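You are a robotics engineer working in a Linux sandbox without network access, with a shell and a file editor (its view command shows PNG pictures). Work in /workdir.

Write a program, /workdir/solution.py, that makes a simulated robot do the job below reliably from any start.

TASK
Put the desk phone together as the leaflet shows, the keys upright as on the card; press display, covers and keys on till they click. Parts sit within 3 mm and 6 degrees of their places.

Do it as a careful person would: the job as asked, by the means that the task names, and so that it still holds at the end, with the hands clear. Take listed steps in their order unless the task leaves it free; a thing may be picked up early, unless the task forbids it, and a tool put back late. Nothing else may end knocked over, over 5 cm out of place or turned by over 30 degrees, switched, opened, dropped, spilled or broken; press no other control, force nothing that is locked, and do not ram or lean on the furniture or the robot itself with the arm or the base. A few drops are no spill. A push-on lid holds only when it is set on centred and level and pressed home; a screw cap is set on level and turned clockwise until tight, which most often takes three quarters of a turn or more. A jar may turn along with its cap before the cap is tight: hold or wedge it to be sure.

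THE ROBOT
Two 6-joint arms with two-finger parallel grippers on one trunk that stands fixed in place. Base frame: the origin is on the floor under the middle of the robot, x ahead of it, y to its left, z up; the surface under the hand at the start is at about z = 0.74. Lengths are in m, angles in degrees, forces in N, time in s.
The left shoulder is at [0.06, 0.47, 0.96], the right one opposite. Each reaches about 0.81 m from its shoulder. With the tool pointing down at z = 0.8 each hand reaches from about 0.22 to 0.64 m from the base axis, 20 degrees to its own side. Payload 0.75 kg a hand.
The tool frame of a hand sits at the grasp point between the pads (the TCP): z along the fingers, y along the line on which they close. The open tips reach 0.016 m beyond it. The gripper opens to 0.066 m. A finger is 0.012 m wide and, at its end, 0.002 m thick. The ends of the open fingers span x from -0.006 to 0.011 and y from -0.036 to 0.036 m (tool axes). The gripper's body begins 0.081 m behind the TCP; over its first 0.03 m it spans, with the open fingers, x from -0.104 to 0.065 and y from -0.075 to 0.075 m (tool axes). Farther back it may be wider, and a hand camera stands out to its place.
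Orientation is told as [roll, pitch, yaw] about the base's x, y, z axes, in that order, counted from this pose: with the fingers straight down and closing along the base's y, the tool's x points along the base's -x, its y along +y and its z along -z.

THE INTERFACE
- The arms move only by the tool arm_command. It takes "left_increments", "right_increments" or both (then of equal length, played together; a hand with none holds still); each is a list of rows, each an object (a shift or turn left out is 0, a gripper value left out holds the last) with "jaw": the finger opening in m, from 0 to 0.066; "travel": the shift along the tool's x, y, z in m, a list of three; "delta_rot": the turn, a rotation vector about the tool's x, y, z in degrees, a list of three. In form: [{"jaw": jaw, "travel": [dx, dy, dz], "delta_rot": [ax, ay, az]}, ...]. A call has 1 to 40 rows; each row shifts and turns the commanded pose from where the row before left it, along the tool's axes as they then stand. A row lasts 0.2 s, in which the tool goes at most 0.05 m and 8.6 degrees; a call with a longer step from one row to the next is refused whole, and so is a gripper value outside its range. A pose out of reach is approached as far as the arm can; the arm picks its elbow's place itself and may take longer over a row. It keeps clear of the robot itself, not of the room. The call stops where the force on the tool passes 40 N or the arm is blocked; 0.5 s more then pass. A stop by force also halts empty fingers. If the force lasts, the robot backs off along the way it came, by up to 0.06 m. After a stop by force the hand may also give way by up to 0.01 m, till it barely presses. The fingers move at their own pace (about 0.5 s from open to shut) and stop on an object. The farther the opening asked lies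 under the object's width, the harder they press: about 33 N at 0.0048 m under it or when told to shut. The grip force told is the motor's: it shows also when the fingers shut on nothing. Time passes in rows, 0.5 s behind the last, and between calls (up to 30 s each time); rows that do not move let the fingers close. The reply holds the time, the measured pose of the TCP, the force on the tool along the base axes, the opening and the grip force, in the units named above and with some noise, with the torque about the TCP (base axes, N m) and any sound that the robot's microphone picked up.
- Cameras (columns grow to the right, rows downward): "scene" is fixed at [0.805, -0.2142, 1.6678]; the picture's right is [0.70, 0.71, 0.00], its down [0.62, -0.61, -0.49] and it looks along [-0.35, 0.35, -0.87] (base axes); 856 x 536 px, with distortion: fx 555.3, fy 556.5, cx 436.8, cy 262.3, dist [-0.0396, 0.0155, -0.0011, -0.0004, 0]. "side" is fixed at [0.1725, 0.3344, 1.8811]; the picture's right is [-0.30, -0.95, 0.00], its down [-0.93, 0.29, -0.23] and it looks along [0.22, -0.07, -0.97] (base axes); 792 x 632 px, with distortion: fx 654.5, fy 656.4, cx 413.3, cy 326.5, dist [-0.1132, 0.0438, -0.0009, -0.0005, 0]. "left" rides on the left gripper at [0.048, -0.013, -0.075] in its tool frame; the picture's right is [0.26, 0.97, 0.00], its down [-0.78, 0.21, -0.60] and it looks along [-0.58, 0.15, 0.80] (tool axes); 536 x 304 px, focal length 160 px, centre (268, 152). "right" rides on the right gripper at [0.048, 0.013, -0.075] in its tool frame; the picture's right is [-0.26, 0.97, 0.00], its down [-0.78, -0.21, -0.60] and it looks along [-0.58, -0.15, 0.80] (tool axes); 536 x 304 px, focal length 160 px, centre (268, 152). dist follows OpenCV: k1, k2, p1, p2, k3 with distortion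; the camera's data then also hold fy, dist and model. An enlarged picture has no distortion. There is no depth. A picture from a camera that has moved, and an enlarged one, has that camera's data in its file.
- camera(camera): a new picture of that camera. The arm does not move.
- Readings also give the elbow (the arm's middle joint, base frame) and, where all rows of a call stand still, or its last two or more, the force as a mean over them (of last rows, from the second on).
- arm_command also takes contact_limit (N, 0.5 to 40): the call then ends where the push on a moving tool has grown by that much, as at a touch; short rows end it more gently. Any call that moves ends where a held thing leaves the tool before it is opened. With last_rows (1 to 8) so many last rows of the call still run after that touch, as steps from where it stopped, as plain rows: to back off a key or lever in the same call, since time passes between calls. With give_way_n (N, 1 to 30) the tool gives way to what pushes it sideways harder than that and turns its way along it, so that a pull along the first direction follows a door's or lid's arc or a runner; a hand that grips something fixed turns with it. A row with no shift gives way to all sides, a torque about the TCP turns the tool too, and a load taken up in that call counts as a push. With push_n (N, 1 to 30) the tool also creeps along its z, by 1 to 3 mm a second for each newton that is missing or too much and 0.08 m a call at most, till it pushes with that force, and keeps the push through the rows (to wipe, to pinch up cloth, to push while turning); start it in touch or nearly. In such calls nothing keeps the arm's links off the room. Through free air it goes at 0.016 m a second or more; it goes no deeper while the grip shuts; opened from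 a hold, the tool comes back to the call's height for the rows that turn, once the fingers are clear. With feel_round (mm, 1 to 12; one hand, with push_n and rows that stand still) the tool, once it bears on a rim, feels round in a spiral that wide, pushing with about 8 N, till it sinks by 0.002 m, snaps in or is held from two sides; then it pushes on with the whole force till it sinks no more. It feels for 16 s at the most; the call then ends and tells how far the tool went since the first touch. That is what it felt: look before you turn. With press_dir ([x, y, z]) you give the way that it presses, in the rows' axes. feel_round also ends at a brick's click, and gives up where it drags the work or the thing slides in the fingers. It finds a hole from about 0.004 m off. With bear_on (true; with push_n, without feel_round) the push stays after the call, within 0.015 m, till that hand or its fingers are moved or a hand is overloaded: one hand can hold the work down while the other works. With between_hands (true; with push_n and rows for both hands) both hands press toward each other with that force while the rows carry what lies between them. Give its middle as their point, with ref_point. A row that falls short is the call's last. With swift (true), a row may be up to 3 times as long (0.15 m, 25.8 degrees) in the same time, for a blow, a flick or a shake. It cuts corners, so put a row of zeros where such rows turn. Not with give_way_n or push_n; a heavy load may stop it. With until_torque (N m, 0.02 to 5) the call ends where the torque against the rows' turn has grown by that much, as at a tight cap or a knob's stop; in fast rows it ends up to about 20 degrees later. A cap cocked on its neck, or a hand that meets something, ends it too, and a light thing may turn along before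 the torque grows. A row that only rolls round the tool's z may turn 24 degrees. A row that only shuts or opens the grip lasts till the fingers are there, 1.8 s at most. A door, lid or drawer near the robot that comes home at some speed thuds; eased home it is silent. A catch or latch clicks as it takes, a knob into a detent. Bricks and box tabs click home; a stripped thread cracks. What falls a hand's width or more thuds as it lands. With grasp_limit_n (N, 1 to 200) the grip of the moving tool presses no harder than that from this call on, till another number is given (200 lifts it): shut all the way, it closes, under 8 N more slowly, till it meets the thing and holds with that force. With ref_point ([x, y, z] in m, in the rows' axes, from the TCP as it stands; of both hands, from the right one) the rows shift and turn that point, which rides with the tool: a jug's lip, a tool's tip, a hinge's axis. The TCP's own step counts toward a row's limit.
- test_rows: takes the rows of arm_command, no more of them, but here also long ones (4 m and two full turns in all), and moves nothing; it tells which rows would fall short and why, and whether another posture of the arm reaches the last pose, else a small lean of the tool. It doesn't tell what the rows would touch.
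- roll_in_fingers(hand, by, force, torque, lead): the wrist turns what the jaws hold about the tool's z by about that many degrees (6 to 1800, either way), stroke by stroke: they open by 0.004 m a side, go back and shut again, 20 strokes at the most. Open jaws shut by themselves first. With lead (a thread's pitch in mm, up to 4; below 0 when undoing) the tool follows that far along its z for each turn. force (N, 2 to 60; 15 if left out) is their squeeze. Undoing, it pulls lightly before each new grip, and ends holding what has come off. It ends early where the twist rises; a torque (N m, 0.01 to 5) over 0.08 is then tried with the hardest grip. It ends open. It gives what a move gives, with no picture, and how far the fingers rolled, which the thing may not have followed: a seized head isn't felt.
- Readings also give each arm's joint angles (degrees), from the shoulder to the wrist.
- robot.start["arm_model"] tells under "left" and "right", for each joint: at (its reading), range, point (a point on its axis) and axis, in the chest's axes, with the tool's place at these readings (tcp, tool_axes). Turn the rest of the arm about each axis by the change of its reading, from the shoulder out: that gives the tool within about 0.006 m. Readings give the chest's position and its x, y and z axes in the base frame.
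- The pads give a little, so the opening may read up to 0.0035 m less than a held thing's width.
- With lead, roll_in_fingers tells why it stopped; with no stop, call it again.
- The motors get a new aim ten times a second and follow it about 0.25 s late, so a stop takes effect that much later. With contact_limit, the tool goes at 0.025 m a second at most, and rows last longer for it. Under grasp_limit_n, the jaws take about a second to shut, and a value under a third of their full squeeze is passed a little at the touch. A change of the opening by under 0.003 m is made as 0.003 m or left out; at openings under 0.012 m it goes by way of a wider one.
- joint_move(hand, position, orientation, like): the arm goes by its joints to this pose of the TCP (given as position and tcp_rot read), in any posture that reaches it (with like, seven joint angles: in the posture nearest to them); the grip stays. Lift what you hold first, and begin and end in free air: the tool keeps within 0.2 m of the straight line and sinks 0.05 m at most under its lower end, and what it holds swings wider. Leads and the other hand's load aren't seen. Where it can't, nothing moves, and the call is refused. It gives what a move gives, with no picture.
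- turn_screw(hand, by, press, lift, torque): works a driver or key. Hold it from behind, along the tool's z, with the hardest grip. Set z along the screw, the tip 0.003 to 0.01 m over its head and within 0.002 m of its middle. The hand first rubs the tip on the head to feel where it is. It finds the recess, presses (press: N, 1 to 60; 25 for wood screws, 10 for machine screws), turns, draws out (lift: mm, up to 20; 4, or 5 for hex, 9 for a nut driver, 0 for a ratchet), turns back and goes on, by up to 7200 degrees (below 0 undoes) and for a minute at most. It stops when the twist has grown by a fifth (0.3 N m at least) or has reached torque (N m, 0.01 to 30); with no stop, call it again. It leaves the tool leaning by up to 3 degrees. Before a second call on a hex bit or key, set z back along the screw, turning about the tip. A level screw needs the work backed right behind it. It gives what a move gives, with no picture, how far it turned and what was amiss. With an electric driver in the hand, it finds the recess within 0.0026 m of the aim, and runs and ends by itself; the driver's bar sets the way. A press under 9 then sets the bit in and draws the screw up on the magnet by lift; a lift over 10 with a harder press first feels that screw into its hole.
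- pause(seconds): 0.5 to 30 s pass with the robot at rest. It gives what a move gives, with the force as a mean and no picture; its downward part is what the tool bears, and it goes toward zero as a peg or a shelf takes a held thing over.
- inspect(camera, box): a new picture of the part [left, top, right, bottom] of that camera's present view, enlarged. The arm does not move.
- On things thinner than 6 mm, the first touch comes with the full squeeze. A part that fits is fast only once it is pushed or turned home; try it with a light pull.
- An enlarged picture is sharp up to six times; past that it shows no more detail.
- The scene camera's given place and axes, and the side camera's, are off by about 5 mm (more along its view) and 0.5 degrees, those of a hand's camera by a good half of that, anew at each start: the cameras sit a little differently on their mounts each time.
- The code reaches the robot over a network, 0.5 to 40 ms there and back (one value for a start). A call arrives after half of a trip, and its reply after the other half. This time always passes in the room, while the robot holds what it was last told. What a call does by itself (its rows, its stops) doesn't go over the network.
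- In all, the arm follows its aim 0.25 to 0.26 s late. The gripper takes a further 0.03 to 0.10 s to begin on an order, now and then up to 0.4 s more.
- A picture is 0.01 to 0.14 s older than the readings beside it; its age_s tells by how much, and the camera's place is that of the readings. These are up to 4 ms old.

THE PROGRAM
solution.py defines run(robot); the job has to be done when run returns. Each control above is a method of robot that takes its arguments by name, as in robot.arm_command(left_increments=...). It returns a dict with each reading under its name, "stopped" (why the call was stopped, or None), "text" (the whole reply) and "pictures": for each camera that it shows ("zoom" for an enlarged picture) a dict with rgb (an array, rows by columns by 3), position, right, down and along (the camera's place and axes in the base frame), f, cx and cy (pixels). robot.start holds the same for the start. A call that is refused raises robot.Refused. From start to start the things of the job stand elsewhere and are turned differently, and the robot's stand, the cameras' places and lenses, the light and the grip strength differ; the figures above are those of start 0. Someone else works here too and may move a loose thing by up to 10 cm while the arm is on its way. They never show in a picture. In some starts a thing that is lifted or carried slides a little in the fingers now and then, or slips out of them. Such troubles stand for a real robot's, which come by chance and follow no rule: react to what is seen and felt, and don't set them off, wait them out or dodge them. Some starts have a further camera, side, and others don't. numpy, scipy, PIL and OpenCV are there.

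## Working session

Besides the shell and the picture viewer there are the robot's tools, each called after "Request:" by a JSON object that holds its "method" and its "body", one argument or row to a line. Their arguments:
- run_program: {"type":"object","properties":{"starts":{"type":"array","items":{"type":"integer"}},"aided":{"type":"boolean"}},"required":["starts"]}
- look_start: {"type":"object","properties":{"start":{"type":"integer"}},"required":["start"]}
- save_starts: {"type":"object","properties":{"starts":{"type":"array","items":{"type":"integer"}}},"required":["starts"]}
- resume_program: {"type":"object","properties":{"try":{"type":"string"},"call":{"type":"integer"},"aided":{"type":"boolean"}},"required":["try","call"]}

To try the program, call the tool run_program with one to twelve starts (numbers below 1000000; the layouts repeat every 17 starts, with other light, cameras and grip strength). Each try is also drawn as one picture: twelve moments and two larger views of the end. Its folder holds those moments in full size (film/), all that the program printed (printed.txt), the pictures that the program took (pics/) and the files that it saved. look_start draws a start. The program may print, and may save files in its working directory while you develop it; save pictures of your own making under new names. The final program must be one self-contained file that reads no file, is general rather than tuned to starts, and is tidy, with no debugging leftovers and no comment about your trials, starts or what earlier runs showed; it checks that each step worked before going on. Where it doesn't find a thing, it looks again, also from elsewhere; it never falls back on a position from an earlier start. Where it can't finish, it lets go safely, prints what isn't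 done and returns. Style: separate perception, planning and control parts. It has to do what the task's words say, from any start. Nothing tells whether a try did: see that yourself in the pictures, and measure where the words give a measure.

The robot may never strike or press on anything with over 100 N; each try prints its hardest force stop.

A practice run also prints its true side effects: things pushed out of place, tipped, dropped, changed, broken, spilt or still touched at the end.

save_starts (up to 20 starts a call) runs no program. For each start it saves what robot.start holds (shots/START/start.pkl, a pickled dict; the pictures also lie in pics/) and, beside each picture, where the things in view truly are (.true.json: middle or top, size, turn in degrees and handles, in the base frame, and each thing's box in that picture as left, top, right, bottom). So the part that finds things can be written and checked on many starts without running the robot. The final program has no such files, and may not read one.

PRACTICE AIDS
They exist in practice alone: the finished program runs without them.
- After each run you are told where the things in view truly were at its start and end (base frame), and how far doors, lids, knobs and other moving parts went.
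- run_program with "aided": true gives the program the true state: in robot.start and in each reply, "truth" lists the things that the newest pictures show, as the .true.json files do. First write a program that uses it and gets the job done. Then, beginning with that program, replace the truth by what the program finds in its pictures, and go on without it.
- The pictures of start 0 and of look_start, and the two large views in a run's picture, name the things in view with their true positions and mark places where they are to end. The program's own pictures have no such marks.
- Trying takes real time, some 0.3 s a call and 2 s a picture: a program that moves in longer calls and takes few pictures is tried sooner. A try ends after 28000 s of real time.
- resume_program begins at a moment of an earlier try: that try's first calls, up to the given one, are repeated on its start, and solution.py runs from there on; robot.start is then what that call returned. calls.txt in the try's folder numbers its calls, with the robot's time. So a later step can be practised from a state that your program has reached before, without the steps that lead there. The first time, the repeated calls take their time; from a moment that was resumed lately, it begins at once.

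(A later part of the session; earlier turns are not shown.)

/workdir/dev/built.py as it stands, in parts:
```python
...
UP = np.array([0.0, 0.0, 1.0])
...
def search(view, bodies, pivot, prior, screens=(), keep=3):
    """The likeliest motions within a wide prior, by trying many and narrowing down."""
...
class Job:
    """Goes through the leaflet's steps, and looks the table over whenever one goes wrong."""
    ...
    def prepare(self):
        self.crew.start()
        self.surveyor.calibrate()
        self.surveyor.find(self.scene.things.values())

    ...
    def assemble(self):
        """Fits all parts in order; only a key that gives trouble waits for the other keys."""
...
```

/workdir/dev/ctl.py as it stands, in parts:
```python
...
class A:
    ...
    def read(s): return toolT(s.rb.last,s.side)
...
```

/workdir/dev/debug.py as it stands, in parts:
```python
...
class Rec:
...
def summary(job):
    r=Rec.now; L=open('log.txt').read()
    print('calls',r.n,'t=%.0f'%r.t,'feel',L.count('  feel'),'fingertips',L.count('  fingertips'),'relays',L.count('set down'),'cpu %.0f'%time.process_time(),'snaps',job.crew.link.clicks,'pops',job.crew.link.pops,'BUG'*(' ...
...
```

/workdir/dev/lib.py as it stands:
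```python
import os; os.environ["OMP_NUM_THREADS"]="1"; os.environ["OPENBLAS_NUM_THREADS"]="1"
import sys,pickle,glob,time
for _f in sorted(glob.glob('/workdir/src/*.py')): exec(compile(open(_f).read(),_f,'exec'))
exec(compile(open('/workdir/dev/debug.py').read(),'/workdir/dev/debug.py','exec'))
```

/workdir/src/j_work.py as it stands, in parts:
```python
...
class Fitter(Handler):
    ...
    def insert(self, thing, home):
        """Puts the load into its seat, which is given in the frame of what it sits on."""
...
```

View /workdir/runs/033_start49/film.png

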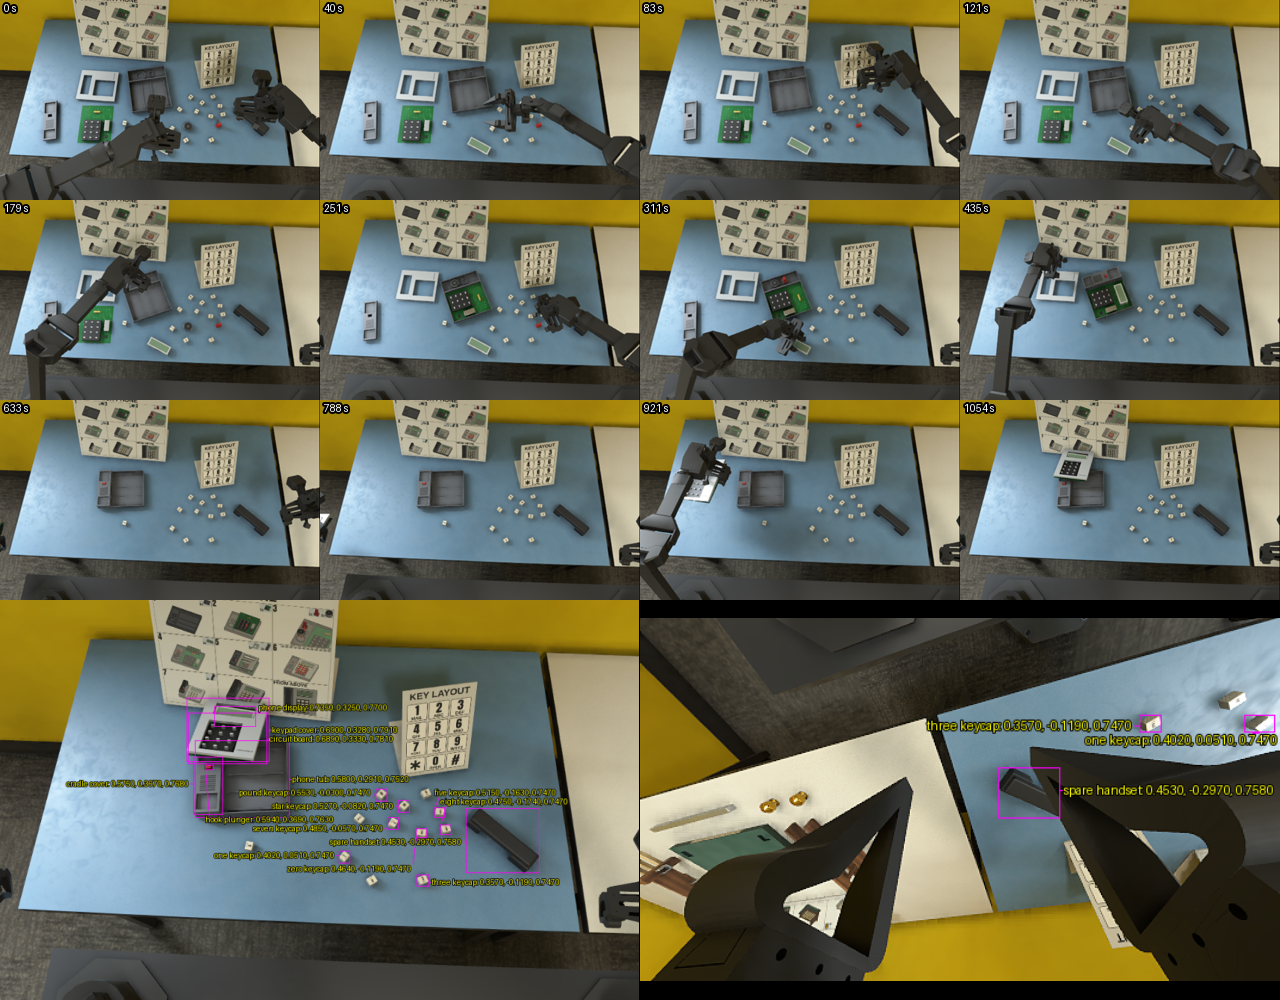

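```bash
cd /workdir; ls runs/033_start49 runs/033_start49/film; ls runs/033_start49/pics | wc -l; ls runs/033_start49/pics | grep png | tr '\n' ' '; cat runs/033_start49/printed.txt | head -3
```

```text
runs/033_start49:
calls.txt
film
film.png
pics
printed.txt
solution.py

runs/033_start49/film:
00_0s.png
01_40s.png
02_83s.png
03_121s.png
04_179s.png
05_251s.png
06_311s.png
07_435s.png
08_633s.png
09_788s.png
10_921s.png
11_1054s.png
640
000_left.png 000_right.png 000_scene.png 000_side.png 003_left.png 004_zoom.png 005_right.png 006_zoom.png 009_left.png 011_zoom.png 014_zoom.png 017_zoom.png 019_zoom.png 022_zoom.png 024_zoom.png 028_zoom.png 031_zoom.png 033_zoom.png 037_zoom.png 040_left.png 042_left.png 044_left.png 046_left.png 049_left.png 051_left.png 053_left.png 055_left.png 058_left.png 060_left.png 062_left.png 064_left.png 068_right.png 070_right.png 073_right.png 075_right.png 077_right.png 079_right.png 082_right.png 084_right.png 087_zoom.png 089_zoom.png 091_zoom.png 094_zoom.png 096_zoom.png 099_zoom.png 101_zoom.png 103_zoom.png 106_zoom.png 108_zoom.png 110_zoom.png 113_zoom.png 117_zoom.png 119_zoom.png 121_zoom.png 124_zoom.png 126_zoom.png 128_zoom.png 131_zoom.png 133_zoom.png 136_zoom.png 138_zoom.png 148_left.png 150_left.png 152_left.png 155_zoom.png 157_zoom.png 159_zoom.png 166_zoom.png 167_zoom.png 177_zoom.png 183_zoom.png 186_zoom.png 188_zoom.png 203_zoom.png 204_zoom.png 206_zoom.png 212_zoom.png 219_zoom.png 223_zoom.png 225_zoom.png 233_zoom.png 242_zoom.png 244_zoom.png 253_zoom.png 254_zoom.png 256_zoom.png 265_zoom.png 271_zoom.png 273_zoom.png 275_zoom.png 284_zoom.png 285_zoom.png 287_zoom.png 293_zoom.png 296_zoom.png 310_zoom.png 315_zoom.png 317_zoom.png 319_zoom.png 321_zoom.png 329_zoom.png 330_zoom.png 333_zoom.png 342_zoom.png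 345_zoom.png 346_zoom.png 352_zoom.png 356_zoom.png 372_zoom.png 374_zoom.png 394_zoom.png 395_zoom.png 398_zoom.png 406_zoom.png 409_zoom.png 415_zoom.png 416_zoom.png 419_zoom.png 429_zoom.png 432_zoom.png 438_zoom.png 451_left.png 453_left.png 455_left.png 458_left.png 460_left.png 462_left.png 464_left.png 466_left.png 468_left.png 470_left.png 472_left.png 474_left.png 476_left.png 478_left.png 480_left.png 483_right.png 485_right.png 488_right.png 490_right.png 492_right.png 494_right.png 496_right.png 498_right.png 500_zoom.png 503_left.png 505_left.png 507_left.png 510_left.png 512_left.png 514_left.png 516_left.png 518_left.png 520_left.png 522_left.png 524_left.png 526_left.png 528_left.png 531_right.png 533_right.png 535_right.png 537_right.png 539_right.png 541_right.png 544_right.png 546_right.png 548_zoom.png 551_left.png 553_left.png 555_left.png 557_left.png 559_left.png 561_left.png 563_left.png 565_left.png 568_left.png 570_left.png 572_left.png 574_left.png 576_left.png 578_left.png 580_left.png 582_left.png 584_left.png 586_left.png 589_right.png 591_right.png 593_right.png 595_right.png 597_right.png 599_right.png 601_right.png 603_right.png 606_zoom.png 609_left.png 611_left.png 613_left.png 615_left.png 617_left.png 619_left.png 621_left.png 623_left.png 625_left.png 627_left.png 629_left.png 631_left.png 633_left.png 637_right.png 639_right.png 641_right.png 643_right.png 645_right.png 647_right.png 649_right.png 651_right.png 653_zoom.png 656_left.png 658_left.png 660_left.png 662_left.png 664_left.png 666_left.png 669_left.png 671_left.png 673_left.png 675_left.png 677_left.png 679_left.png 681_left.png 683_left.png 685_left.png 687_left.png 689_left.png 691_left.png 694_right.png 696_right.png 698_right.png 700_right.png 702_right.png 704_right.png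 706_right.png 708_right.png 711_zoom.png 714_left.png 716_left.png 718_left.png 720_left.png 722_left.png 724_left.png 726_left.png 728_left.png 730_left.png 732_left.png 734_left.png 736_left.png 738_left.png 741_right.png 743_right.png 746_right.png 748_right.png 750_right.png 752_right.png 754_right.png 756_right.png 758_zoom.png 761_left.png 763_left.png 765_left.png 767_left.png 769_left.png 771_left.png 773_left.png 775_left.png 777_left.png 779_left.png 781_left.png 784_left.png 786_left.png 788_left.png 790_left.png 792_left.png 794_left.png 796_left.png 799_right.png 801_right.png 803_right.png 805_right.png 807_right.png 809_right.png 811_right.png 813_right.png 815_zoom.png 818_left.png 820_left.png 822_left.png 825_left.png 827_left.png 829_left.png 831_left.png 833_left.png 835_left.png 837_left.png 839_left.png 841_left.png 843_left.png 846_right.png 848_right.png 850_right.png 852_right.png 854_right.png 856_right.png 858_right.png 860_right.png 862_zoom.png 865_left.png 868_left.png 870_left.png 872_zoom.png 875_zoom.png 878_zoom.png Setback with the keypad cover: the phone is not where it was
Setback with the keypad cover: the arm was stopped on its way
Setback with the keypad cover: the arm was stopped on its way
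```

```bash
cd /workdir; cat dev/m.py; python3 - <<'E'
import cv2,numpy as np
ims=[]
for n in (352,356,372,374,394,395,398,406,409,415,416,419,429,432,438):
    im=cv2.imread(f'runs/033_start49/pics/{n}_zoom.png'); im=cv2.resize(im,(536,304),interpolation=cv2.INTER_AREA); cv2.putText(im,str(n),(5,22),0,.7,(0,0,255),2); ims.append(im)
cv2.imwrite('view/t.jpg',np.vstack([np.hstack(ims[i:i+3]) for i in range(0,15,3)]))
E
sed -n 340,400p runs/033_start49/calls.txt | tr '\n' ';'
```

```text
from lib import *
# usage: m.py run n cols w h patterns...
run,cols,w,h=sys.argv[1],*map(int,sys.argv[2:5]); ims=[]
for p in sys.argv[5:]:
    for f in sorted(glob.glob(f'runs/{run}/dbg/{p}*.jpg')):
        im=cv2.imread(f); cv2.putText(im,os.path.basename(f)[:-4],(4,22),0,.8,(255,255,0),2); ims.append(im)
cv2.imwrite('view/t.jpg',grid(ims,cols,w,h),[1,85]); print(len(ims),ims[0].shape)
340 428.3 s arm_command;341 429.2 s arm_command;342 429.9 s arm_command;343 430.6 s arm_command;344 431.6 s arm_command;345 432.9 s arm_command;346 433.8 s arm_command;347 434.5 s arm_command;348 435.2 s arm_command;349 435.9 s arm_command;350 437.6 s arm_command;351 439.0 s arm_command;352 440.1 s arm_command;353 446.0 s arm_command;354 446.0 s inspect;355 446.3 s inspect;356 448.2 s arm_command;357 449.5 s arm_command;358 449.5 s inspect;359 450.8 s arm_command;360 451.5 s arm_command;361 452.2 s arm_command;362 452.9 s arm_command;363 453.6 s arm_command;364 454.5 s arm_command;365 455.6 s arm_command;366 455.6 s inspect;367 473.0 s arm_command;368 473.0 s inspect;369 474.7 s arm_command;370 476.0 s arm_command;371 478.0 s arm_command;372 478.8 s joint_move;373 479.9 s arm_command;374 479.9 s inspect;375 480.2 s inspect;376 482.2 s arm_command;377 483.5 s arm_command;378 483.5 s inspect;379 484.8 s arm_command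;380 485.5 s arm_command;381 486.2 s arm_command;382 486.9 s arm_command;383 487.6 s arm_command;384 488.3 s arm_command;385 489.4 s arm_command;386 490.3 s arm_command;387 491.2 s arm_command;388 491.2 s inspect;389 508.1 s arm_command;390 508.1 s inspect;391 509.3 s arm_command;392 510.2 s arm_command;393 511.4 s arm_command;394 512.7 s arm_command;395 514.2 s arm_command;396 514.2 s inspect;397 516.2 s arm_command;398 517.0 s joint_move;399 520.0 s arm_command;400 521.7 s arm_command;
```

View /workdir/view/t.jpg

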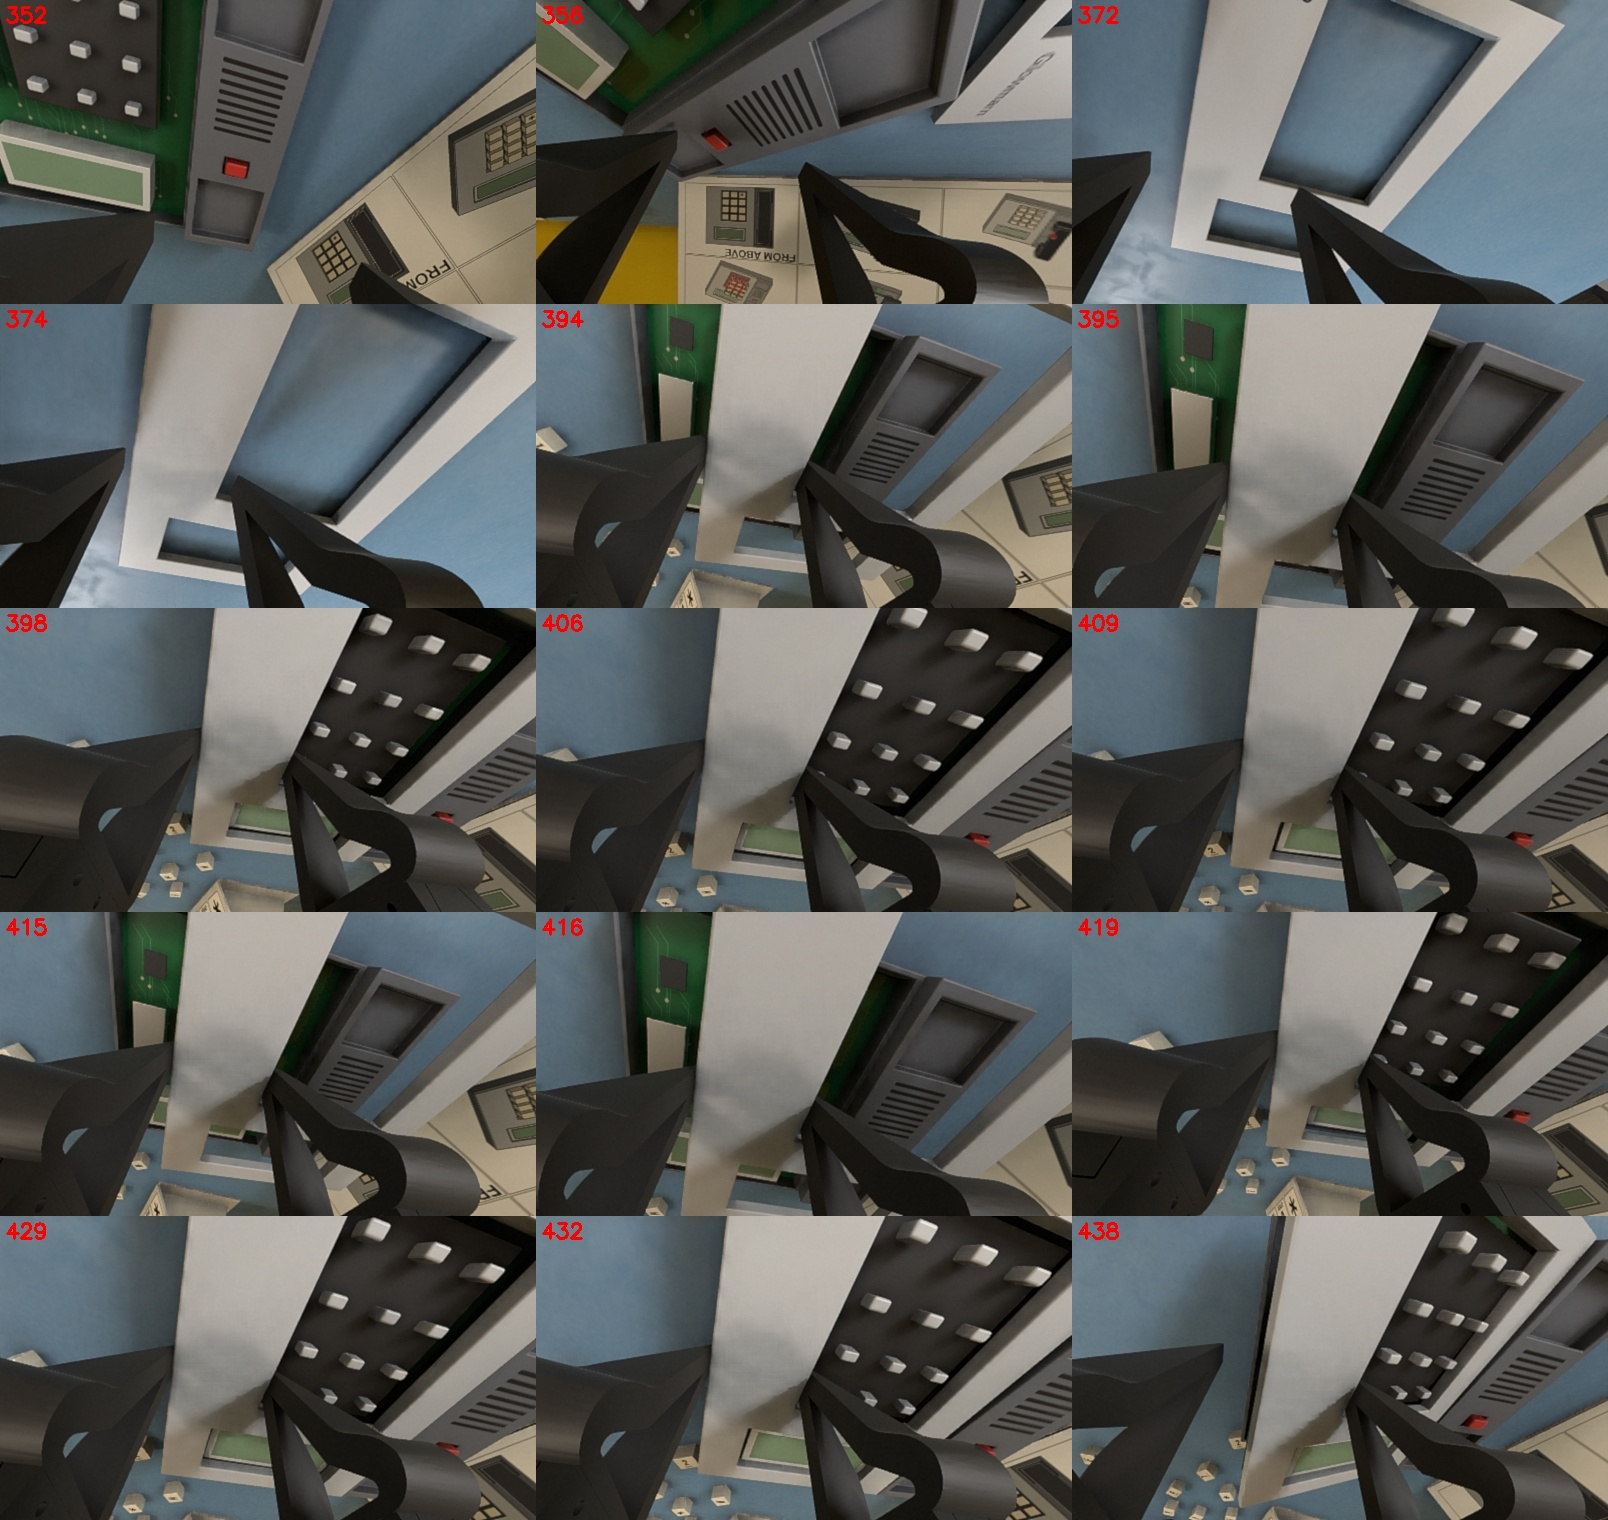

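```bash
cd /workdir; cat > solution.py <<'E'
import sys; sys.path.insert(0,'/workdir/dev')
from lib import *
def run(robot):
    job = Job(Rec(robot)); job.prepare()
    real = job.missing
    job.missing = lambda: [t for t in real() if not t.name.startswith('key ') and t.name != 'handset']
    job.TRIES = 1
    try: job.assemble()
    except Trouble as t: print(t)
    summary(job)
E
```

```text
(no output)
```

Request:
{"method": "run_program", "body": {
  "starts": [49],
  "aided": true
}}

```text
start 49: the program ran to its end; ended at 334 s after 257 calls; force stops 0; side effects: ph board is still touched; picture: runs/034_start49/film.png
truly, at the start (base frame, m): phone tub middle [0.587, 0.164, 0.752], turned -168.0 degrees; circuit board middle [0.412, 0.391, 0.751], turned -88.0 degrees; phone speaker middle [0.412, -0.018, 0.748], turned -41.0 degrees; hook plunger middle [0.424, -0.154, 0.757], turned 111.0 degrees; spare handset middle [0.453, -0.297, 0.758], turned 139.0 degrees; phone display middle [0.322, 0.104, 0.75], turned -116.0 degrees; cradle cover middle [0.417, 0.595, 0.749], turned -80.0 degrees; keypad cover middle [0.596, 0.406, 0.746], turned -2.0 degrees; eight keycap middle [0.475, -0.174, 0.747], turned 105.0 degrees; star keycap middle [0.527, -0.082, 0.747], turned -44.0 degrees; three keycap middle [0.357, -0.119, 0.747], turned -66.0 degrees; five keycap middle [0.515, -0.163, 0.747], turned 85.0 degrees; pound keycap middle [0.553, -0.03, 0.747], turned -40.0 degrees; one keycap middle [0.402, 0.051, 0.747], turned -38.0 degrees; seven keycap middle [0.485, -0.057, 0.747], turned 152.0 degrees; zero keycap middle [0.464, -0.119, 0.747], turned 85.0 degrees
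truly, at the end (base frame, m): phone tub middle [0.588, 0.148, 0.752], turned -155.0 degrees; circuit board middle [0.564, 0.133, 0.795], turned -155.0 degrees; phone speaker middle [0.412, -0.018, 0.748], turned -41.0 degrees; hook plunger middle [0.424, -0.154, 0.757], turned 111.0 degrees; spare handset middle [0.453, -0.297, 0.758], turned 139.0 degrees; phone display middle [0.322, 0.104, 0.75], turned -116.0 degrees; cradle cover middle [0.417, 0.595, 0.749], turned -80.0 degrees; keypad cover middle [0.596, 0.406, 0.746], turned -2.0 degrees; eight keycap middle [0.475, -0.174, 0.747], turned 105.0 degrees; star keycap middle [0.527, -0.082, 0.747], turned -44.0 degrees; three keycap middle [0.357, -0.119, 0.747], turned -66.0 degrees; five keycap middle [0.515, -0.163, 0.747], turned 85.0 degrees; pound keycap middle [0.553, -0.03, 0.747], turned -40.0 degrees; one keycap middle [0.402, 0.051, 0.747], turned -38.0 degrees; seven keycap middle [0.485, -0.057, 0.747], turned 152.0 degrees; zero keycap middle [0.464, -0.119, 0.747], turned 85.0 degrees
Setback with the board: the board does not go in
the board could not be fitted
calls 257 t=334 feel 0 fingertips 0 relays 0 cpu 44 snaps 0 pops 0
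```

```bash
cd /workdir; sed -n '/checkpoint cradle/,$p' runs/034_start49/log.txt | cut -c1-200; grep -E "PLAN|SEAT|play" runs/034_start49/log.txt | cut -c1-200 | head -50
```

```text
102 examine display [(0.86)] [325. 106. 743.] phone display d [2.6 1.7 3.1] yaw -180
158 PLAN tub left [21.5 -26.3 0.0|0.0 0.0 20.0] w2.6 lean -36 at [615. 113.] yaw 6
178 PLAN board left home cost 8.4 w22 lean 0 at [415. 392.] yaw -178
```

```bash
cd /workdir; grep -E "cal |errors|board " runs/034_start49/log.txt | head -20 | cut -c1-220; sed -n '/PLAN tub/,$p' runs/034_start49/log.txt | cut -c1-200
```

```text
8 board 380 420 [(0.83), (0.52), (0.59), (0.55)]
10 cal left 0.83 [-2.9 -0.3 1.3|-2.6 -2.5 0.7]
12 cal left 0.82 [1.9 -0.6 0.8|0.6 0.1 -0.1]
14 cal left 0.84 [1.4 0.2 -0.3|0.1 -0.5 0.1]
16 cal left 0.82 [-0.9 0.2 -0.3|0.3 0.2 0.1]
18 cal left 0.81 [2.1 0.4 0.0|0.5 -1.2 -0.5]
20 cal left 0.83 [-2.7 -1.4 -2.9|-1.1 0.6 -0.1]
23 cal right 0.8 [5.6 -10.2 0.1|2.9 -0.5 0.9]
25 cal right 0.81 [0.5 -0.2 -1.9|-0.4 -0.2 0.1]
27 cal right 0.79 [-1.7 -0.6 2.6|-0.0 0.2 -0.0]
30 cal left 0.83 [-0.0 -1.0 -0.2|-0.6 -0.5 0.1]
30 errors [(([-1.2,  0. , -0. ,  3. , -1.4,  3.5]), ([-0.2,  0. , -1.1])), (([-0.1,  0.1, -0.3,  0.5, -0.8,  2.9]), ([ 0.2, -0. , -0.1]))] 10
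108 examine board [(0.82), (0.4)] [415. 392. 739.] circuit board d [ 2.7  1.5 -0.6] yaw -0
178 PLAN board left home cost 8.4 w22 lean 0 at [415. 392.] yaw -178
180 lying board 0.83 [1.2 1.7 0.5|0.2 -0.4 0.1]
182 lying board 0.82 [-0.0 -0.1 -0.0|0.1 -0.0 0.1]
185 grip board open 30 [-0.5  0.3  0.2] [-0.1  0.1  0. ] gap 21.3
189 held board 0.81 [-0.1 0.0 0.3|0.4 -0.1 -0.1]
199 held board 0.78 [0.1 0.1 -0.1|0.3 -0.3 0.1]
203 held board 0.8 [-0.1 -0.1 -0.2|0.1 -0.1 0.0]
158 PLAN tub left [21.5 -26.3 0.0|0.0 0.0 20.0] w2.6 lean -36 at [615. 113.] yaw 6
160 lying tub 0.77 [-0.8 0.5 2.0|0.4 0.0 -0.0]
160     reverse 0.63
162 lying tub 0.69 [0.2 -0.1 0.3|0.2 -0.1 -0.3]
166 grip tub open 8.6 [ 0.7 -0.4 -0.3] [0.1 0.2 0.3] gap 2.6
170 FIND 0 ['tub']
178 examine tub [(0.45), (0.33), (0.82), (0.29)] [588. 140. 741.] phone tub d [2.2 0.1 1.3] yaw -0
178 PLAN board left home cost 8.4 w22 lean 0 at [415. 392.] yaw -178
180 lying board 0.83 [1.2 1.7 0.5|0.2 -0.4 0.1]
180     reverse 0.45
182 lying board 0.82 [-0.0 -0.1 -0.0|0.1 -0.0 0.1]
185 grip board open 30 [-0.5  0.3  0.2] [-0.1  0.1  0. ] gap 21.3
189 held board 0.81 [-0.1 0.0 0.3|0.4 -0.1 -0.1]
190 phone 0.8 85 [0.2 -1.9 0.5|-0.0 0.1 -0.3]
190     group tub 0.8 84 [0.0 -0.0 0.0|-0.0 0.0 -0.0]
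192     corner [-1 -1] 8 7 1 [8.3 9.  7.5] [0.1 1.1 -0.5|0.1 -0.1 0.1]
193     corner [-1 -1] 2 7 1 [3.5 3.1 7. ] [1.6 0.9 -0.9|0.2 -0.1 -0.1]
194     corner [-1 -1] -3 7 1 [-1.9 -2.3  7.3] [1.1 0.6 -0.9|-0.1 -0.1 -0.1]
195     corner [-1 -1] -4 7.5 0.55 [-3.5 -2.4  8.5] [0.5 1.7 1.4|0.4 0.0 0.0]
196     corner [-1 -1] -4.5 8 0 [-3.9 -3.6  6.7] [0.5 1.0 0.4|0.4 -0.1 0.1]
197     corner [-1 -1] -2.5 11 0 [-3.  -3.2  4.1] [-0.5 -0.7 0.1|0.1 0.1 0.0]
198     corner [-1 -1] -2 16 0 [-4.7 -0.2  2.5] [-3.0 2.1 3.6|0.5 0.5 0.2]
199 held board 0.78 [0.1 0.1 -0.1|0.3 -0.3 0.1]
199   sunk [-4.9 0.2 2.5|0.7 0.2 0.3] height 2.5 TRUE [29.1  0.3] yaw 0 tilt 0 z [ 9. 33.]
203 held board 0.8 [-0.1 -0.1 -0.2|0.1 -0.1 0.0]
204 phone 0.8 82 [4.4 0.4 0.2|0.0 0.0 0.1]
204     group tub 0.8 82 [0.0 -0.0 0.0|-0.0 0.0 -0.0]
206     corner [-1 -1] 8 7 1 [7.4 8.1 8.3] [-0.7 0.3 0.2|-0.1 -0.1 0.1]
207     corner [-1 -1] 2 7 1 [3.9 2.8 9.4] [2.1 0.9 1.0|0.0 0.1 -0.0]
208     corner [-1 -1] -3 7 1 [-1.5 -1.2  8. ] [1.4 1.9 -0.0|0.2 0.0 0.1]
209     corner [-1 -1] -4 7.5 0.55 [-3.3 -1.3 11. ] [1.1 2.6 4.1|0.5 0.0 -0.1]
210     corner [-1 -1] -4.5 8 0 [-5.7 -2.8  8.8] [-0.4 1.0 2.1|0.2 -0.0 -0.5]
211     corner [-1 -1] -2.5 11 0 [-4.3 -2.8  4.7] [-1.6 -0.5 0.0|-0.2 0.2 -0.1]
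212     corner [-1 -1] -2 16 0 [-4.1 -2.4  2.5] [-2.4 -0.2 3.5|0.4 0.5 0.2]
213 held board 0.79 [0.1 0.2 0.1|0.4 -0.2 -0.0]
213   sunk [-4.3 -2.0 2.6|0.8 0.3 0.2] height 2.6 TRUE [29.1  0.8] yaw 1 tilt 0 z [ 9. 33.]
217 held board 0.81 [-0.1 -0.1 -0.2|-0.0 -0.1 0.0]
218 phone 0.8 83 [2.4 2.2 0.3|0.0 0.1 -0.3]
218     group tub 0.8 83 [0.0 0.0 0.0|-0.0 0.0 -0.0]
220     corner [ 1 -1] 8 7 1 [-6.3  8.   9.7] [1.3 0.1 1.9|0.2 -0.2 0.1]
221     corner [ 1 -1] 2 7 1 [-2.3  1.8  5.5] [-0.2 -0.5 -2.5|-0.2 0.2 0.1]
222     corner [ 1 -1] -3 7 1 [ 1.7 -3.2  6.3] [-0.9 -0.1 -1.9|-0.1 0.1 -0.2]
223     corner [ 1 -1] -4 7.5 0.55 [ 3.6 -3.8 10.2] [-0.3 0.5 3.3|0.3 0.1 -0.1]
224     corner [ 1 -1] -4.5 8 0 [ 4.3 -5.2  7.8] [0.1 -0.4 0.9|-0.1 0.1 -0.2]
225     corner [ 1 -1] -2.5 11 0 [ 3.4 -4.7  4.1] [1.1 -2.1 -0.2|-0.1 -0.1 -0.1]
226     corner [ 1 -1] -2 16 0 [ 2.9 -2.9  2.2] [0.7 -1.0 2.8|-0.1 -0.2 0.1]
227 held board 0.79 [0.1 0.4 0.3|1.0 -0.0 -0.1]
227   sunk [2.9 -2.6 2.1|0.8 -0.2 0.0] height 2.1 TRUE [28.2  1.2] yaw 0 tilt 0 z [ 9. 32.]
231 held board 0.8 [-0.1 -0.2 -0.3|-0.0 -0.1 0.1]
232 phone 0.8 90 [-4.4 0.1 0.7|-0.0 0.1 -0.3]
232     group tub 0.8 90 [-0.0 0.0 0.0|-0.0 0.0 0.0]
234     corner [-1 -1] 8 7 1 [8.9 6.6 6.6] [0.4 -1.3 -1.8|-0.4 -0.1 0.2]
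235     corner [-1 -1] 2 7 1 [ 2.9  2.4 10. ] [0.8 0.7 2.2|0.2 0.0 0.2]
236     corner [-1 -1] -3 7 1 [-3.1 -1.7  9. ] [0.0 1.3 0.7|0.0 0.2 -0.0]
237     corner [-1 -1] -4 7.5 0.55 [-5.7 -2.   8.3] [-1.4 1.8 1.2|0.6 0.4 -0.1]
238     corner [-1 -1] -4.5 8 0 [-5.2 -3.8  7.4] [-0.5 0.6 0.4|0.1 0.1 -0.1]
239     corner [-1 -1] -2.5 11 0 [-4.4 -3.7  3.9] [-1.9 -1.2 -0.7|-0.3 0.2 0.0]
240     corner [-1 -1] -2 16 0 [-4.3 -1.8  2. ] [-2.4 0.3 3.1|0.2 0.2 0.1]
241 held board 0.82 [0.0 0.2 0.6|0.5 0.4 -0.1]
241   sunk [-4.4 -1.5 2.7|0.8 0.6 0.0] height 2.7 TRUE [30.   0.4] yaw 0 tilt 1 z [ 9. 34.]
245 held board 0.81 [-0.1 -0.0 -0.2|0.1 -0.0 0.0]
246 phone 0.8 82 [3.0 2.9 0.2|-0.0 0.0 -0.3]
246     group tub 0.8 82 [0.0 0.0 0.0|-0.0 0.0 -0.0]
248     corner [ 1 -1] 8 7 1 [-8.7  8.1  8. ] [-0.7 0.0 -0.3|-0.2 0.1 0.0]
249     corner [ 1 -1] 2 7 1 [-2.  -0.2  3.1] [0.3 -2.8 -5.3|-0.2 -0.2 0.1]
250     corner [ 1 -1] -3 7 1 [ 0.9 -4.6  5.9] [-2.0 -1.9 -2.9|-0.3 -0.2 0.1]
251     corner [ 1 -1] -4 7.5 0.55 [ 1.5 -4.   8.7] [-2.6 -0.0 1.7|0.3 0.1 0.1]
252     corner [ 1 -1] -4.5 8 0 [ 1.5 -2.3 12. ] [-3.3 1.9 6.4|0.5 0.4 0.2]
253     corner [ 1 -1] -2.5 11 0 [ 1.5 -1.   8. ] [-1.4 1.2 4.6|0.4 -0.0 0.2]
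254     corner [ 1 -1] -2 16 0 [0.2 0.2 7.9] [-1.7 2.3 10.0|0.5 0.2 -0.1]
255 held board 0.8 [0.2 0.7 0.8|5.3 -0.4 0.0]
255   sunk [0.5 1.0 9.8|5.8 -0.2 -0.1] height 16.0 TRUE [27.6  4.8] yaw 0 tilt 5 z [ 9. 47.]
257 TROUBLE the board does not go in 
257 == checkpoint trouble0 t=334
```

```bash
cd /workdir; cat > dev/h1.py <<'E'
import re,glob,collections,sys
import numpy as np
base={'board':9,'speaker':6,'plunger':6,'display':11.3,'cradle':19,'keypad':19,'handset':29,'key':24.2}
top={'board':32.5,'speaker':23,'plunger':41,'display':31.3,'cradle':37,'keypad':32,'handset':64.5,'key':39.2}
D=collections.defaultdict(list)
for f in sorted(glob.glob('runs/*/log.txt')):
    if int(f[5:8])<int(sys.argv[1]): continue
    part=None; prev=''
    L=open(f).read().split('\n')
    for i,l in enumerate(L):
        m=re.search(r'PLAN (\w+)',l)
        if m: part=m[1]
        m=re.search(r'sunk \[(.*?)\] height (\S+) TRUE \[(.*?)\] yaw (\S+) tilt (\S+) z \[(.*?)\]',l)
        if m:
            z=[float(x) for x in m[6].split()]
            after=any('feel' in x for x in L[max(i-3,0):i]); nxt='feel' in L[i+1]
            D[part].append((float(m[2]),z[0]-base[part],z[1]-top[part],f[5:16],l.split()[0],after,nxt,m[1]))
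for p,v in D.items():
    down=[x for x in v if x[2]<2.6]; up=[x for x in v if x[2]>=2.6]
    print(p,'DOWN n',len(down),'height pct',np.percentile([x[0] for x in down],[0,10,50,90,97,100]).round(1))
    print('   high downs',[(x[0],x[3][:3]+x[3][9:]) for x in sorted(down)[::-1][:6]])
    print('   UP',len(up),[(x[0],round(x[1]),round(x[2]))+(('after feel',) if x[5] else ()) for x in sorted(up)[:14]])
E
python3 dev/h1.py 19
```

```text
board DOWN n 37 height pct [-0.3  0.1  0.6  2.   2.6  2.7]
   high downs [(2.7, '03449'), (2.6, '03449'), (2.5, '03449'), (2.1, '03449'), (2.0, '02024'), (1.8, '02032')]
   UP 11 [(11.9, 7, 14, 'after feel'), (12.4, 0, 14), (12.9, -1, 14), (13.1, 12, 14), (13.6, 13, 14, 'after feel'), (13.7, 0, 14), (14.4, 15, 14), (14.5, 15, 14), (15.3, 15, 14), (15.4, 15, 14), (16.0, 0, 14)]
speaker DOWN n 32 height pct [-0.6 -0.3  0.   0.8  0.9  1.3]
   high downs [(1.3, '02029'), (0.9, '02027'), (0.8, '02024'), (0.8, '02546'), (0.5, '01917'), (0.4, '01924')]
   UP 12 [(3.1, 0, 4), (3.1, 3, 3), (3.1, 3, 4, 'after feel'), (3.6, 3, 3), (3.6, 3, 4, 'after feel'), (3.7, 3, 3), (3.7, 3, 4, 'after feel'), (3.8, 2, 5, 'after feel'), (3.8, 3, 4, 'after feel'), (4.3, 4, 5), (4.5, 4, 5), (5.1, 4, 5)]
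plunger DOWN n 42 height pct [-0.7 -0.2  1.   3.1  3.3  3.4]
   high downs [(3.4, '02026'), (3.3, '02026'), (3.2, '02026'), (3.1, '02026'), (3.1, '02026'), (2.8, '02026')]
   UP 13 [(4.2, 5, 5), (4.5, 5, 5), (5.6, 6, 6), (5.9, 6, 6), (6.1, 5, 6), (6.2, 5, 6), (6.4, 0, 5), (6.5, 5, 5), (6.5, 6, 6), (6.7, 6, 7), (6.9, 6, 6), (7.2, -1, 4, 'after feel'), (7.6, 6, 6)]
display DOWN n 32 height pct [-0.3  0.7  1.   1.6  2.5  3.7]
   high downs [(3.7, '02437'), (2.4, '02541'), (1.8, '01924'), (1.6, '02542'), (1.5, '02030'), (1.5, '01917')]
   UP 6 [(5.1, 5, 6), (6.1, 6, 6), (6.4, 6, 7), (6.4, 6, 7), (7.5, 6, 7), (7.6, 6, 8)]
cradle DOWN n 26 height pct [0.6 0.9 1.3 1.7 2.3 3.3]
   high downs [(3.3, '02029'), (2.0, '02546'), (1.7, '02541'), (1.7, '02545'), (1.7, '02028'), (1.7, '01924')]
   UP 13 [(1.0, 0, 3), (1.3, 0, 3), (1.3, 0, 3), (1.4, 0, 3), (1.4, 0, 3), (2.6, 0, 6), (2.7, 0, 5), (4.0, 4, 5), (4.2, 0, 3), (4.3, 0, 4), (4.5, 4, 5), (5.0, 5, 5), (5.3, 4, 6)]
keypad DOWN n 22 height pct [0.3 0.4 1.  1.4 1.7 2. ]
   high downs [(2.0, '02544'), (1.5, '02027'), (1.4, '02029'), (1.3, '02540'), (1.1, '02548'), (1.1, '02435')]
   UP 14 [(0.9, 0, 3), (1.2, 1, 3), (1.6, 1, 3), (1.8, 0, 4), (1.8, 1, 3), (2.6, 1, 4, 'after feel'), (2.9, 0, 5), (3.4, 1, 6, 'after feel'), (3.4, 4, 4), (4.5, 4, 5), (4.5, 4, 5), (5.2, 0, 9), (6.9, 0, 10), (9.6, 4, 14)]
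key DOWN n 241 height pct [-2.  -0.1  1.   2.1  3.2  7.3]
   high downs [(7.3, '02438'), (5.4, '02438'), (3.7, '02541'), (3.7, '02437'), (3.7, '02541'), (3.7, '01923')]
   UP 147 [(1.5, 8, 10), (2.3, 2, 3, 'after feel'), (2.6, 8, 10), (3.2, 2, 3, 'after feel'), (3.7, 8, 11), (3.9, 3, 4, 'after feel'), (4.8, 8, 8), (4.9, 5, 5), (4.9, 7, 7), (5.1, 6, 7), (5.2, 1, 8), (5.3, 6, 7), (5.7, 6, 8), (5.7, 7, 8)]
handset DOWN n 31 height pct [-1.1 -0.3  0.8  1.4  2.   2.1]
   high downs [(2.1, '02540'), (2.0, '02540'), (1.5, '02438'), (1.4, '02030'), (1.3, '02545'), (1.3, '02544')]
   UP 4 [(5.1, 4, 6), (5.2, 3, 8), (5.2, 4, 4), (6.4, 5, 6)]
```

```bash
cd /workdir; cat > solution.py <<'E'
def run(robot):
    def show(r):
        print({k: r.get(k) for k in ("left_position", "left_tcp_rot", "left_contact_force", "left_finger_gap", "stopped")})
        for t in r.get("truth", []):
            if t["name"] in ("phone tub", "circuit board", "keypad cover", "phone display"):
                print("  ", t["name"], t["centre"], t["yaw"], t.get("tilt"), t["foot_top_z"])
    show(robot.start)
E
cp solution.py dev/sol_show.py
```

```text
(no output)
```

Request:
{"method": "resume_program", "body": {
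  "try": "033_start49",
  "call": 366,
  "aided": true
}}

```text
start 49: the program ran to its end; ended at 456 s after 0 calls; force stops 0; side effects: ph tub is still touched; ph cover is still touched; picture: runs/035_start49/film.png
truly, at the start (base frame, m): phone tub middle [0.587, 0.164, 0.752], turned -168.0 degrees; circuit board middle [0.412, 0.391, 0.751], turned -88.0 degrees; phone speaker middle [0.412, -0.018, 0.748], turned -41.0 degrees; hook plunger middle [0.424, -0.154, 0.757], turned 111.0 degrees; spare handset middle [0.453, -0.297, 0.758], turned 139.0 degrees; phone display middle [0.322, 0.104, 0.75], turned -116.0 degrees; cradle cover middle [0.417, 0.595, 0.749], turned -80.0 degrees; keypad cover middle [0.596, 0.406, 0.746], turned -2.0 degrees; eight keycap middle [0.475, -0.174, 0.747], turned 105.0 degrees; star keycap middle [0.527, -0.082, 0.747], turned -44.0 degrees; three keycap middle [0.357, -0.119, 0.747], turned -66.0 degrees; five keycap middle [0.515, -0.163, 0.747], turned 85.0 degrees; pound keycap middle [0.553, -0.03, 0.747], turned -40.0 degrees; one keycap middle [0.402, 0.051, 0.747], turned -38.0 degrees; seven keycap middle [0.485, -0.057, 0.747], turned 152.0 degrees; zero keycap middle [0.464, -0.119, 0.747], turned 85.0 degrees
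truly, at the end (base frame, m): phone tub middle [0.565, 0.169, 0.752], turned -157.0 degrees; circuit board middle [0.539, 0.157, 0.76], turned -157.0 degrees; phone speaker middle [0.624, 0.225, 0.754], turned 12.0 degrees; hook plunger middle [0.643, 0.18, 0.763], turned -157.0 degrees; spare handset middle [0.453, -0.297, 0.758], turned 139.0 degrees; phone display middle [0.56, 0.107, 0.761], turned 22.0 degrees; cradle cover middle [0.635, 0.199, 0.768], turned -157.0 degrees; keypad cover middle [0.54, 0.156, 0.771], turned -157.0 degrees; eight keycap middle [0.475, -0.174, 0.747], turned 105.0 degrees; star keycap middle [0.527, -0.082, 0.747], turned -44.0 degrees; three keycap middle [0.357, -0.119, 0.747], turned -66.0 degrees; five keycap middle [0.515, -0.163, 0.747], turned 85.0 degrees; pound keycap middle [0.553, -0.03, 0.747], turned -40.0 degrees; one keycap middle [0.402, 0.051, 0.747], turned -38.0 degrees; seven keycap middle [0.485, -0.057, 0.747], turned 152.0 degrees; zero keycap middle [0.464, -0.119, 0.747], turned 85.0 degrees
{'left_position': [0.4934, 0.1369, 0.7827], 'left_tcp_rot': [-2.2, -0.3, -61.6], 'left_contact_force': [-10.4, 7.3, 4.0], 'left_finger_gap': 0.0472, 'stopped': None}
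   phone tub [0.565, 0.169, 0.752] -157.0 0 [0.74, 0.764]
   circuit board [0.539, 0.157, 0.76] -157.0 0 [0.749, 0.772]
   phone display [0.56, 0.107, 0.761] 22.0 0 [0.751, 0.771]
   keypad cover [0.54, 0.156, 0.771] -157.0 1 [0.762, 0.78]
```

Request:
{"method": "resume_program", "body": {
  "try": "033_start49",
  "call": 390,
  "aided": true
}}

```text
start 49: the program ran to its end; ended at 508 s after 0 calls; force stops 0; side effects: ph cover is still touched; ph board is still touched; picture: runs/036_start49/film.png
truly, at the start (base frame, m): phone tub middle [0.587, 0.164, 0.752], turned -168.0 degrees; circuit board middle [0.412, 0.391, 0.751], turned -88.0 degrees; phone speaker middle [0.412, -0.018, 0.748], turned -41.0 degrees; hook plunger middle [0.424, -0.154, 0.757], turned 111.0 degrees; spare handset middle [0.453, -0.297, 0.758], turned 139.0 degrees; phone display middle [0.322, 0.104, 0.75], turned -116.0 degrees; cradle cover middle [0.417, 0.595, 0.749], turned -80.0 degrees; keypad cover middle [0.596, 0.406, 0.746], turned -2.0 degrees; eight keycap middle [0.475, -0.174, 0.747], turned 105.0 degrees; star keycap middle [0.527, -0.082, 0.747], turned -44.0 degrees; three keycap middle [0.357, -0.119, 0.747], turned -66.0 degrees; five keycap middle [0.515, -0.163, 0.747], turned 85.0 degrees; pound keycap middle [0.553, -0.03, 0.747], turned -40.0 degrees; one keycap middle [0.402, 0.051, 0.747], turned -38.0 degrees; seven keycap middle [0.485, -0.057, 0.747], turned 152.0 degrees; zero keycap middle [0.464, -0.119, 0.747], turned 85.0 degrees
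truly, at the end (base frame, m): phone tub middle [0.561, 0.168, 0.752], turned -158.0 degrees; circuit board middle [0.534, 0.157, 0.76], turned -158.0 degrees; hook plunger middle [0.639, 0.177, 0.763], turned -158.0 degrees; spare handset middle [0.453, -0.297, 0.758], turned 139.0 degrees; phone display middle [0.555, 0.106, 0.761], turned 21.0 degrees; cradle cover middle [0.631, 0.196, 0.768], turned -158.0 degrees; keypad cover middle [0.533, 0.157, 0.768], turned -158.0 degrees; eight keycap middle [0.475, -0.174, 0.747], turned 105.0 degrees; star keycap middle [0.527, -0.082, 0.747], turned -44.0 degrees; three keycap middle [0.357, -0.119, 0.747], turned -66.0 degrees; five keycap middle [0.515, -0.163, 0.747], turned 85.0 degrees; pound keycap middle [0.553, -0.03, 0.747], turned -40.0 degrees; one keycap middle [0.402, 0.051, 0.747], turned -38.0 degrees; seven keycap middle [0.485, -0.057, 0.747], turned 152.0 degrees; zero keycap middle [0.464, -0.119, 0.747], turned 85.0 degrees; four keycap middle [0.352, -0.009, 0.747], turned 123.0 degrees
{'left_position': [0.4861, 0.1386, 0.779], 'left_tcp_rot': [-2.1, 0.0, -62.7], 'left_contact_force': [5.9, -4.0, 6.8], 'left_finger_gap': 0.0472, 'stopped': None}
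   phone tub [0.561, 0.168, 0.752] -158.0 0 [0.74, 0.764]
   circuit board [0.534, 0.157, 0.76] -158.0 0 [0.749, 0.772]
   phone display [0.555, 0.106, 0.761] 21.0 0 [0.751, 0.771]
   keypad cover [0.533, 0.157, 0.768] -158.0 1 [0.759, 0.777]
```

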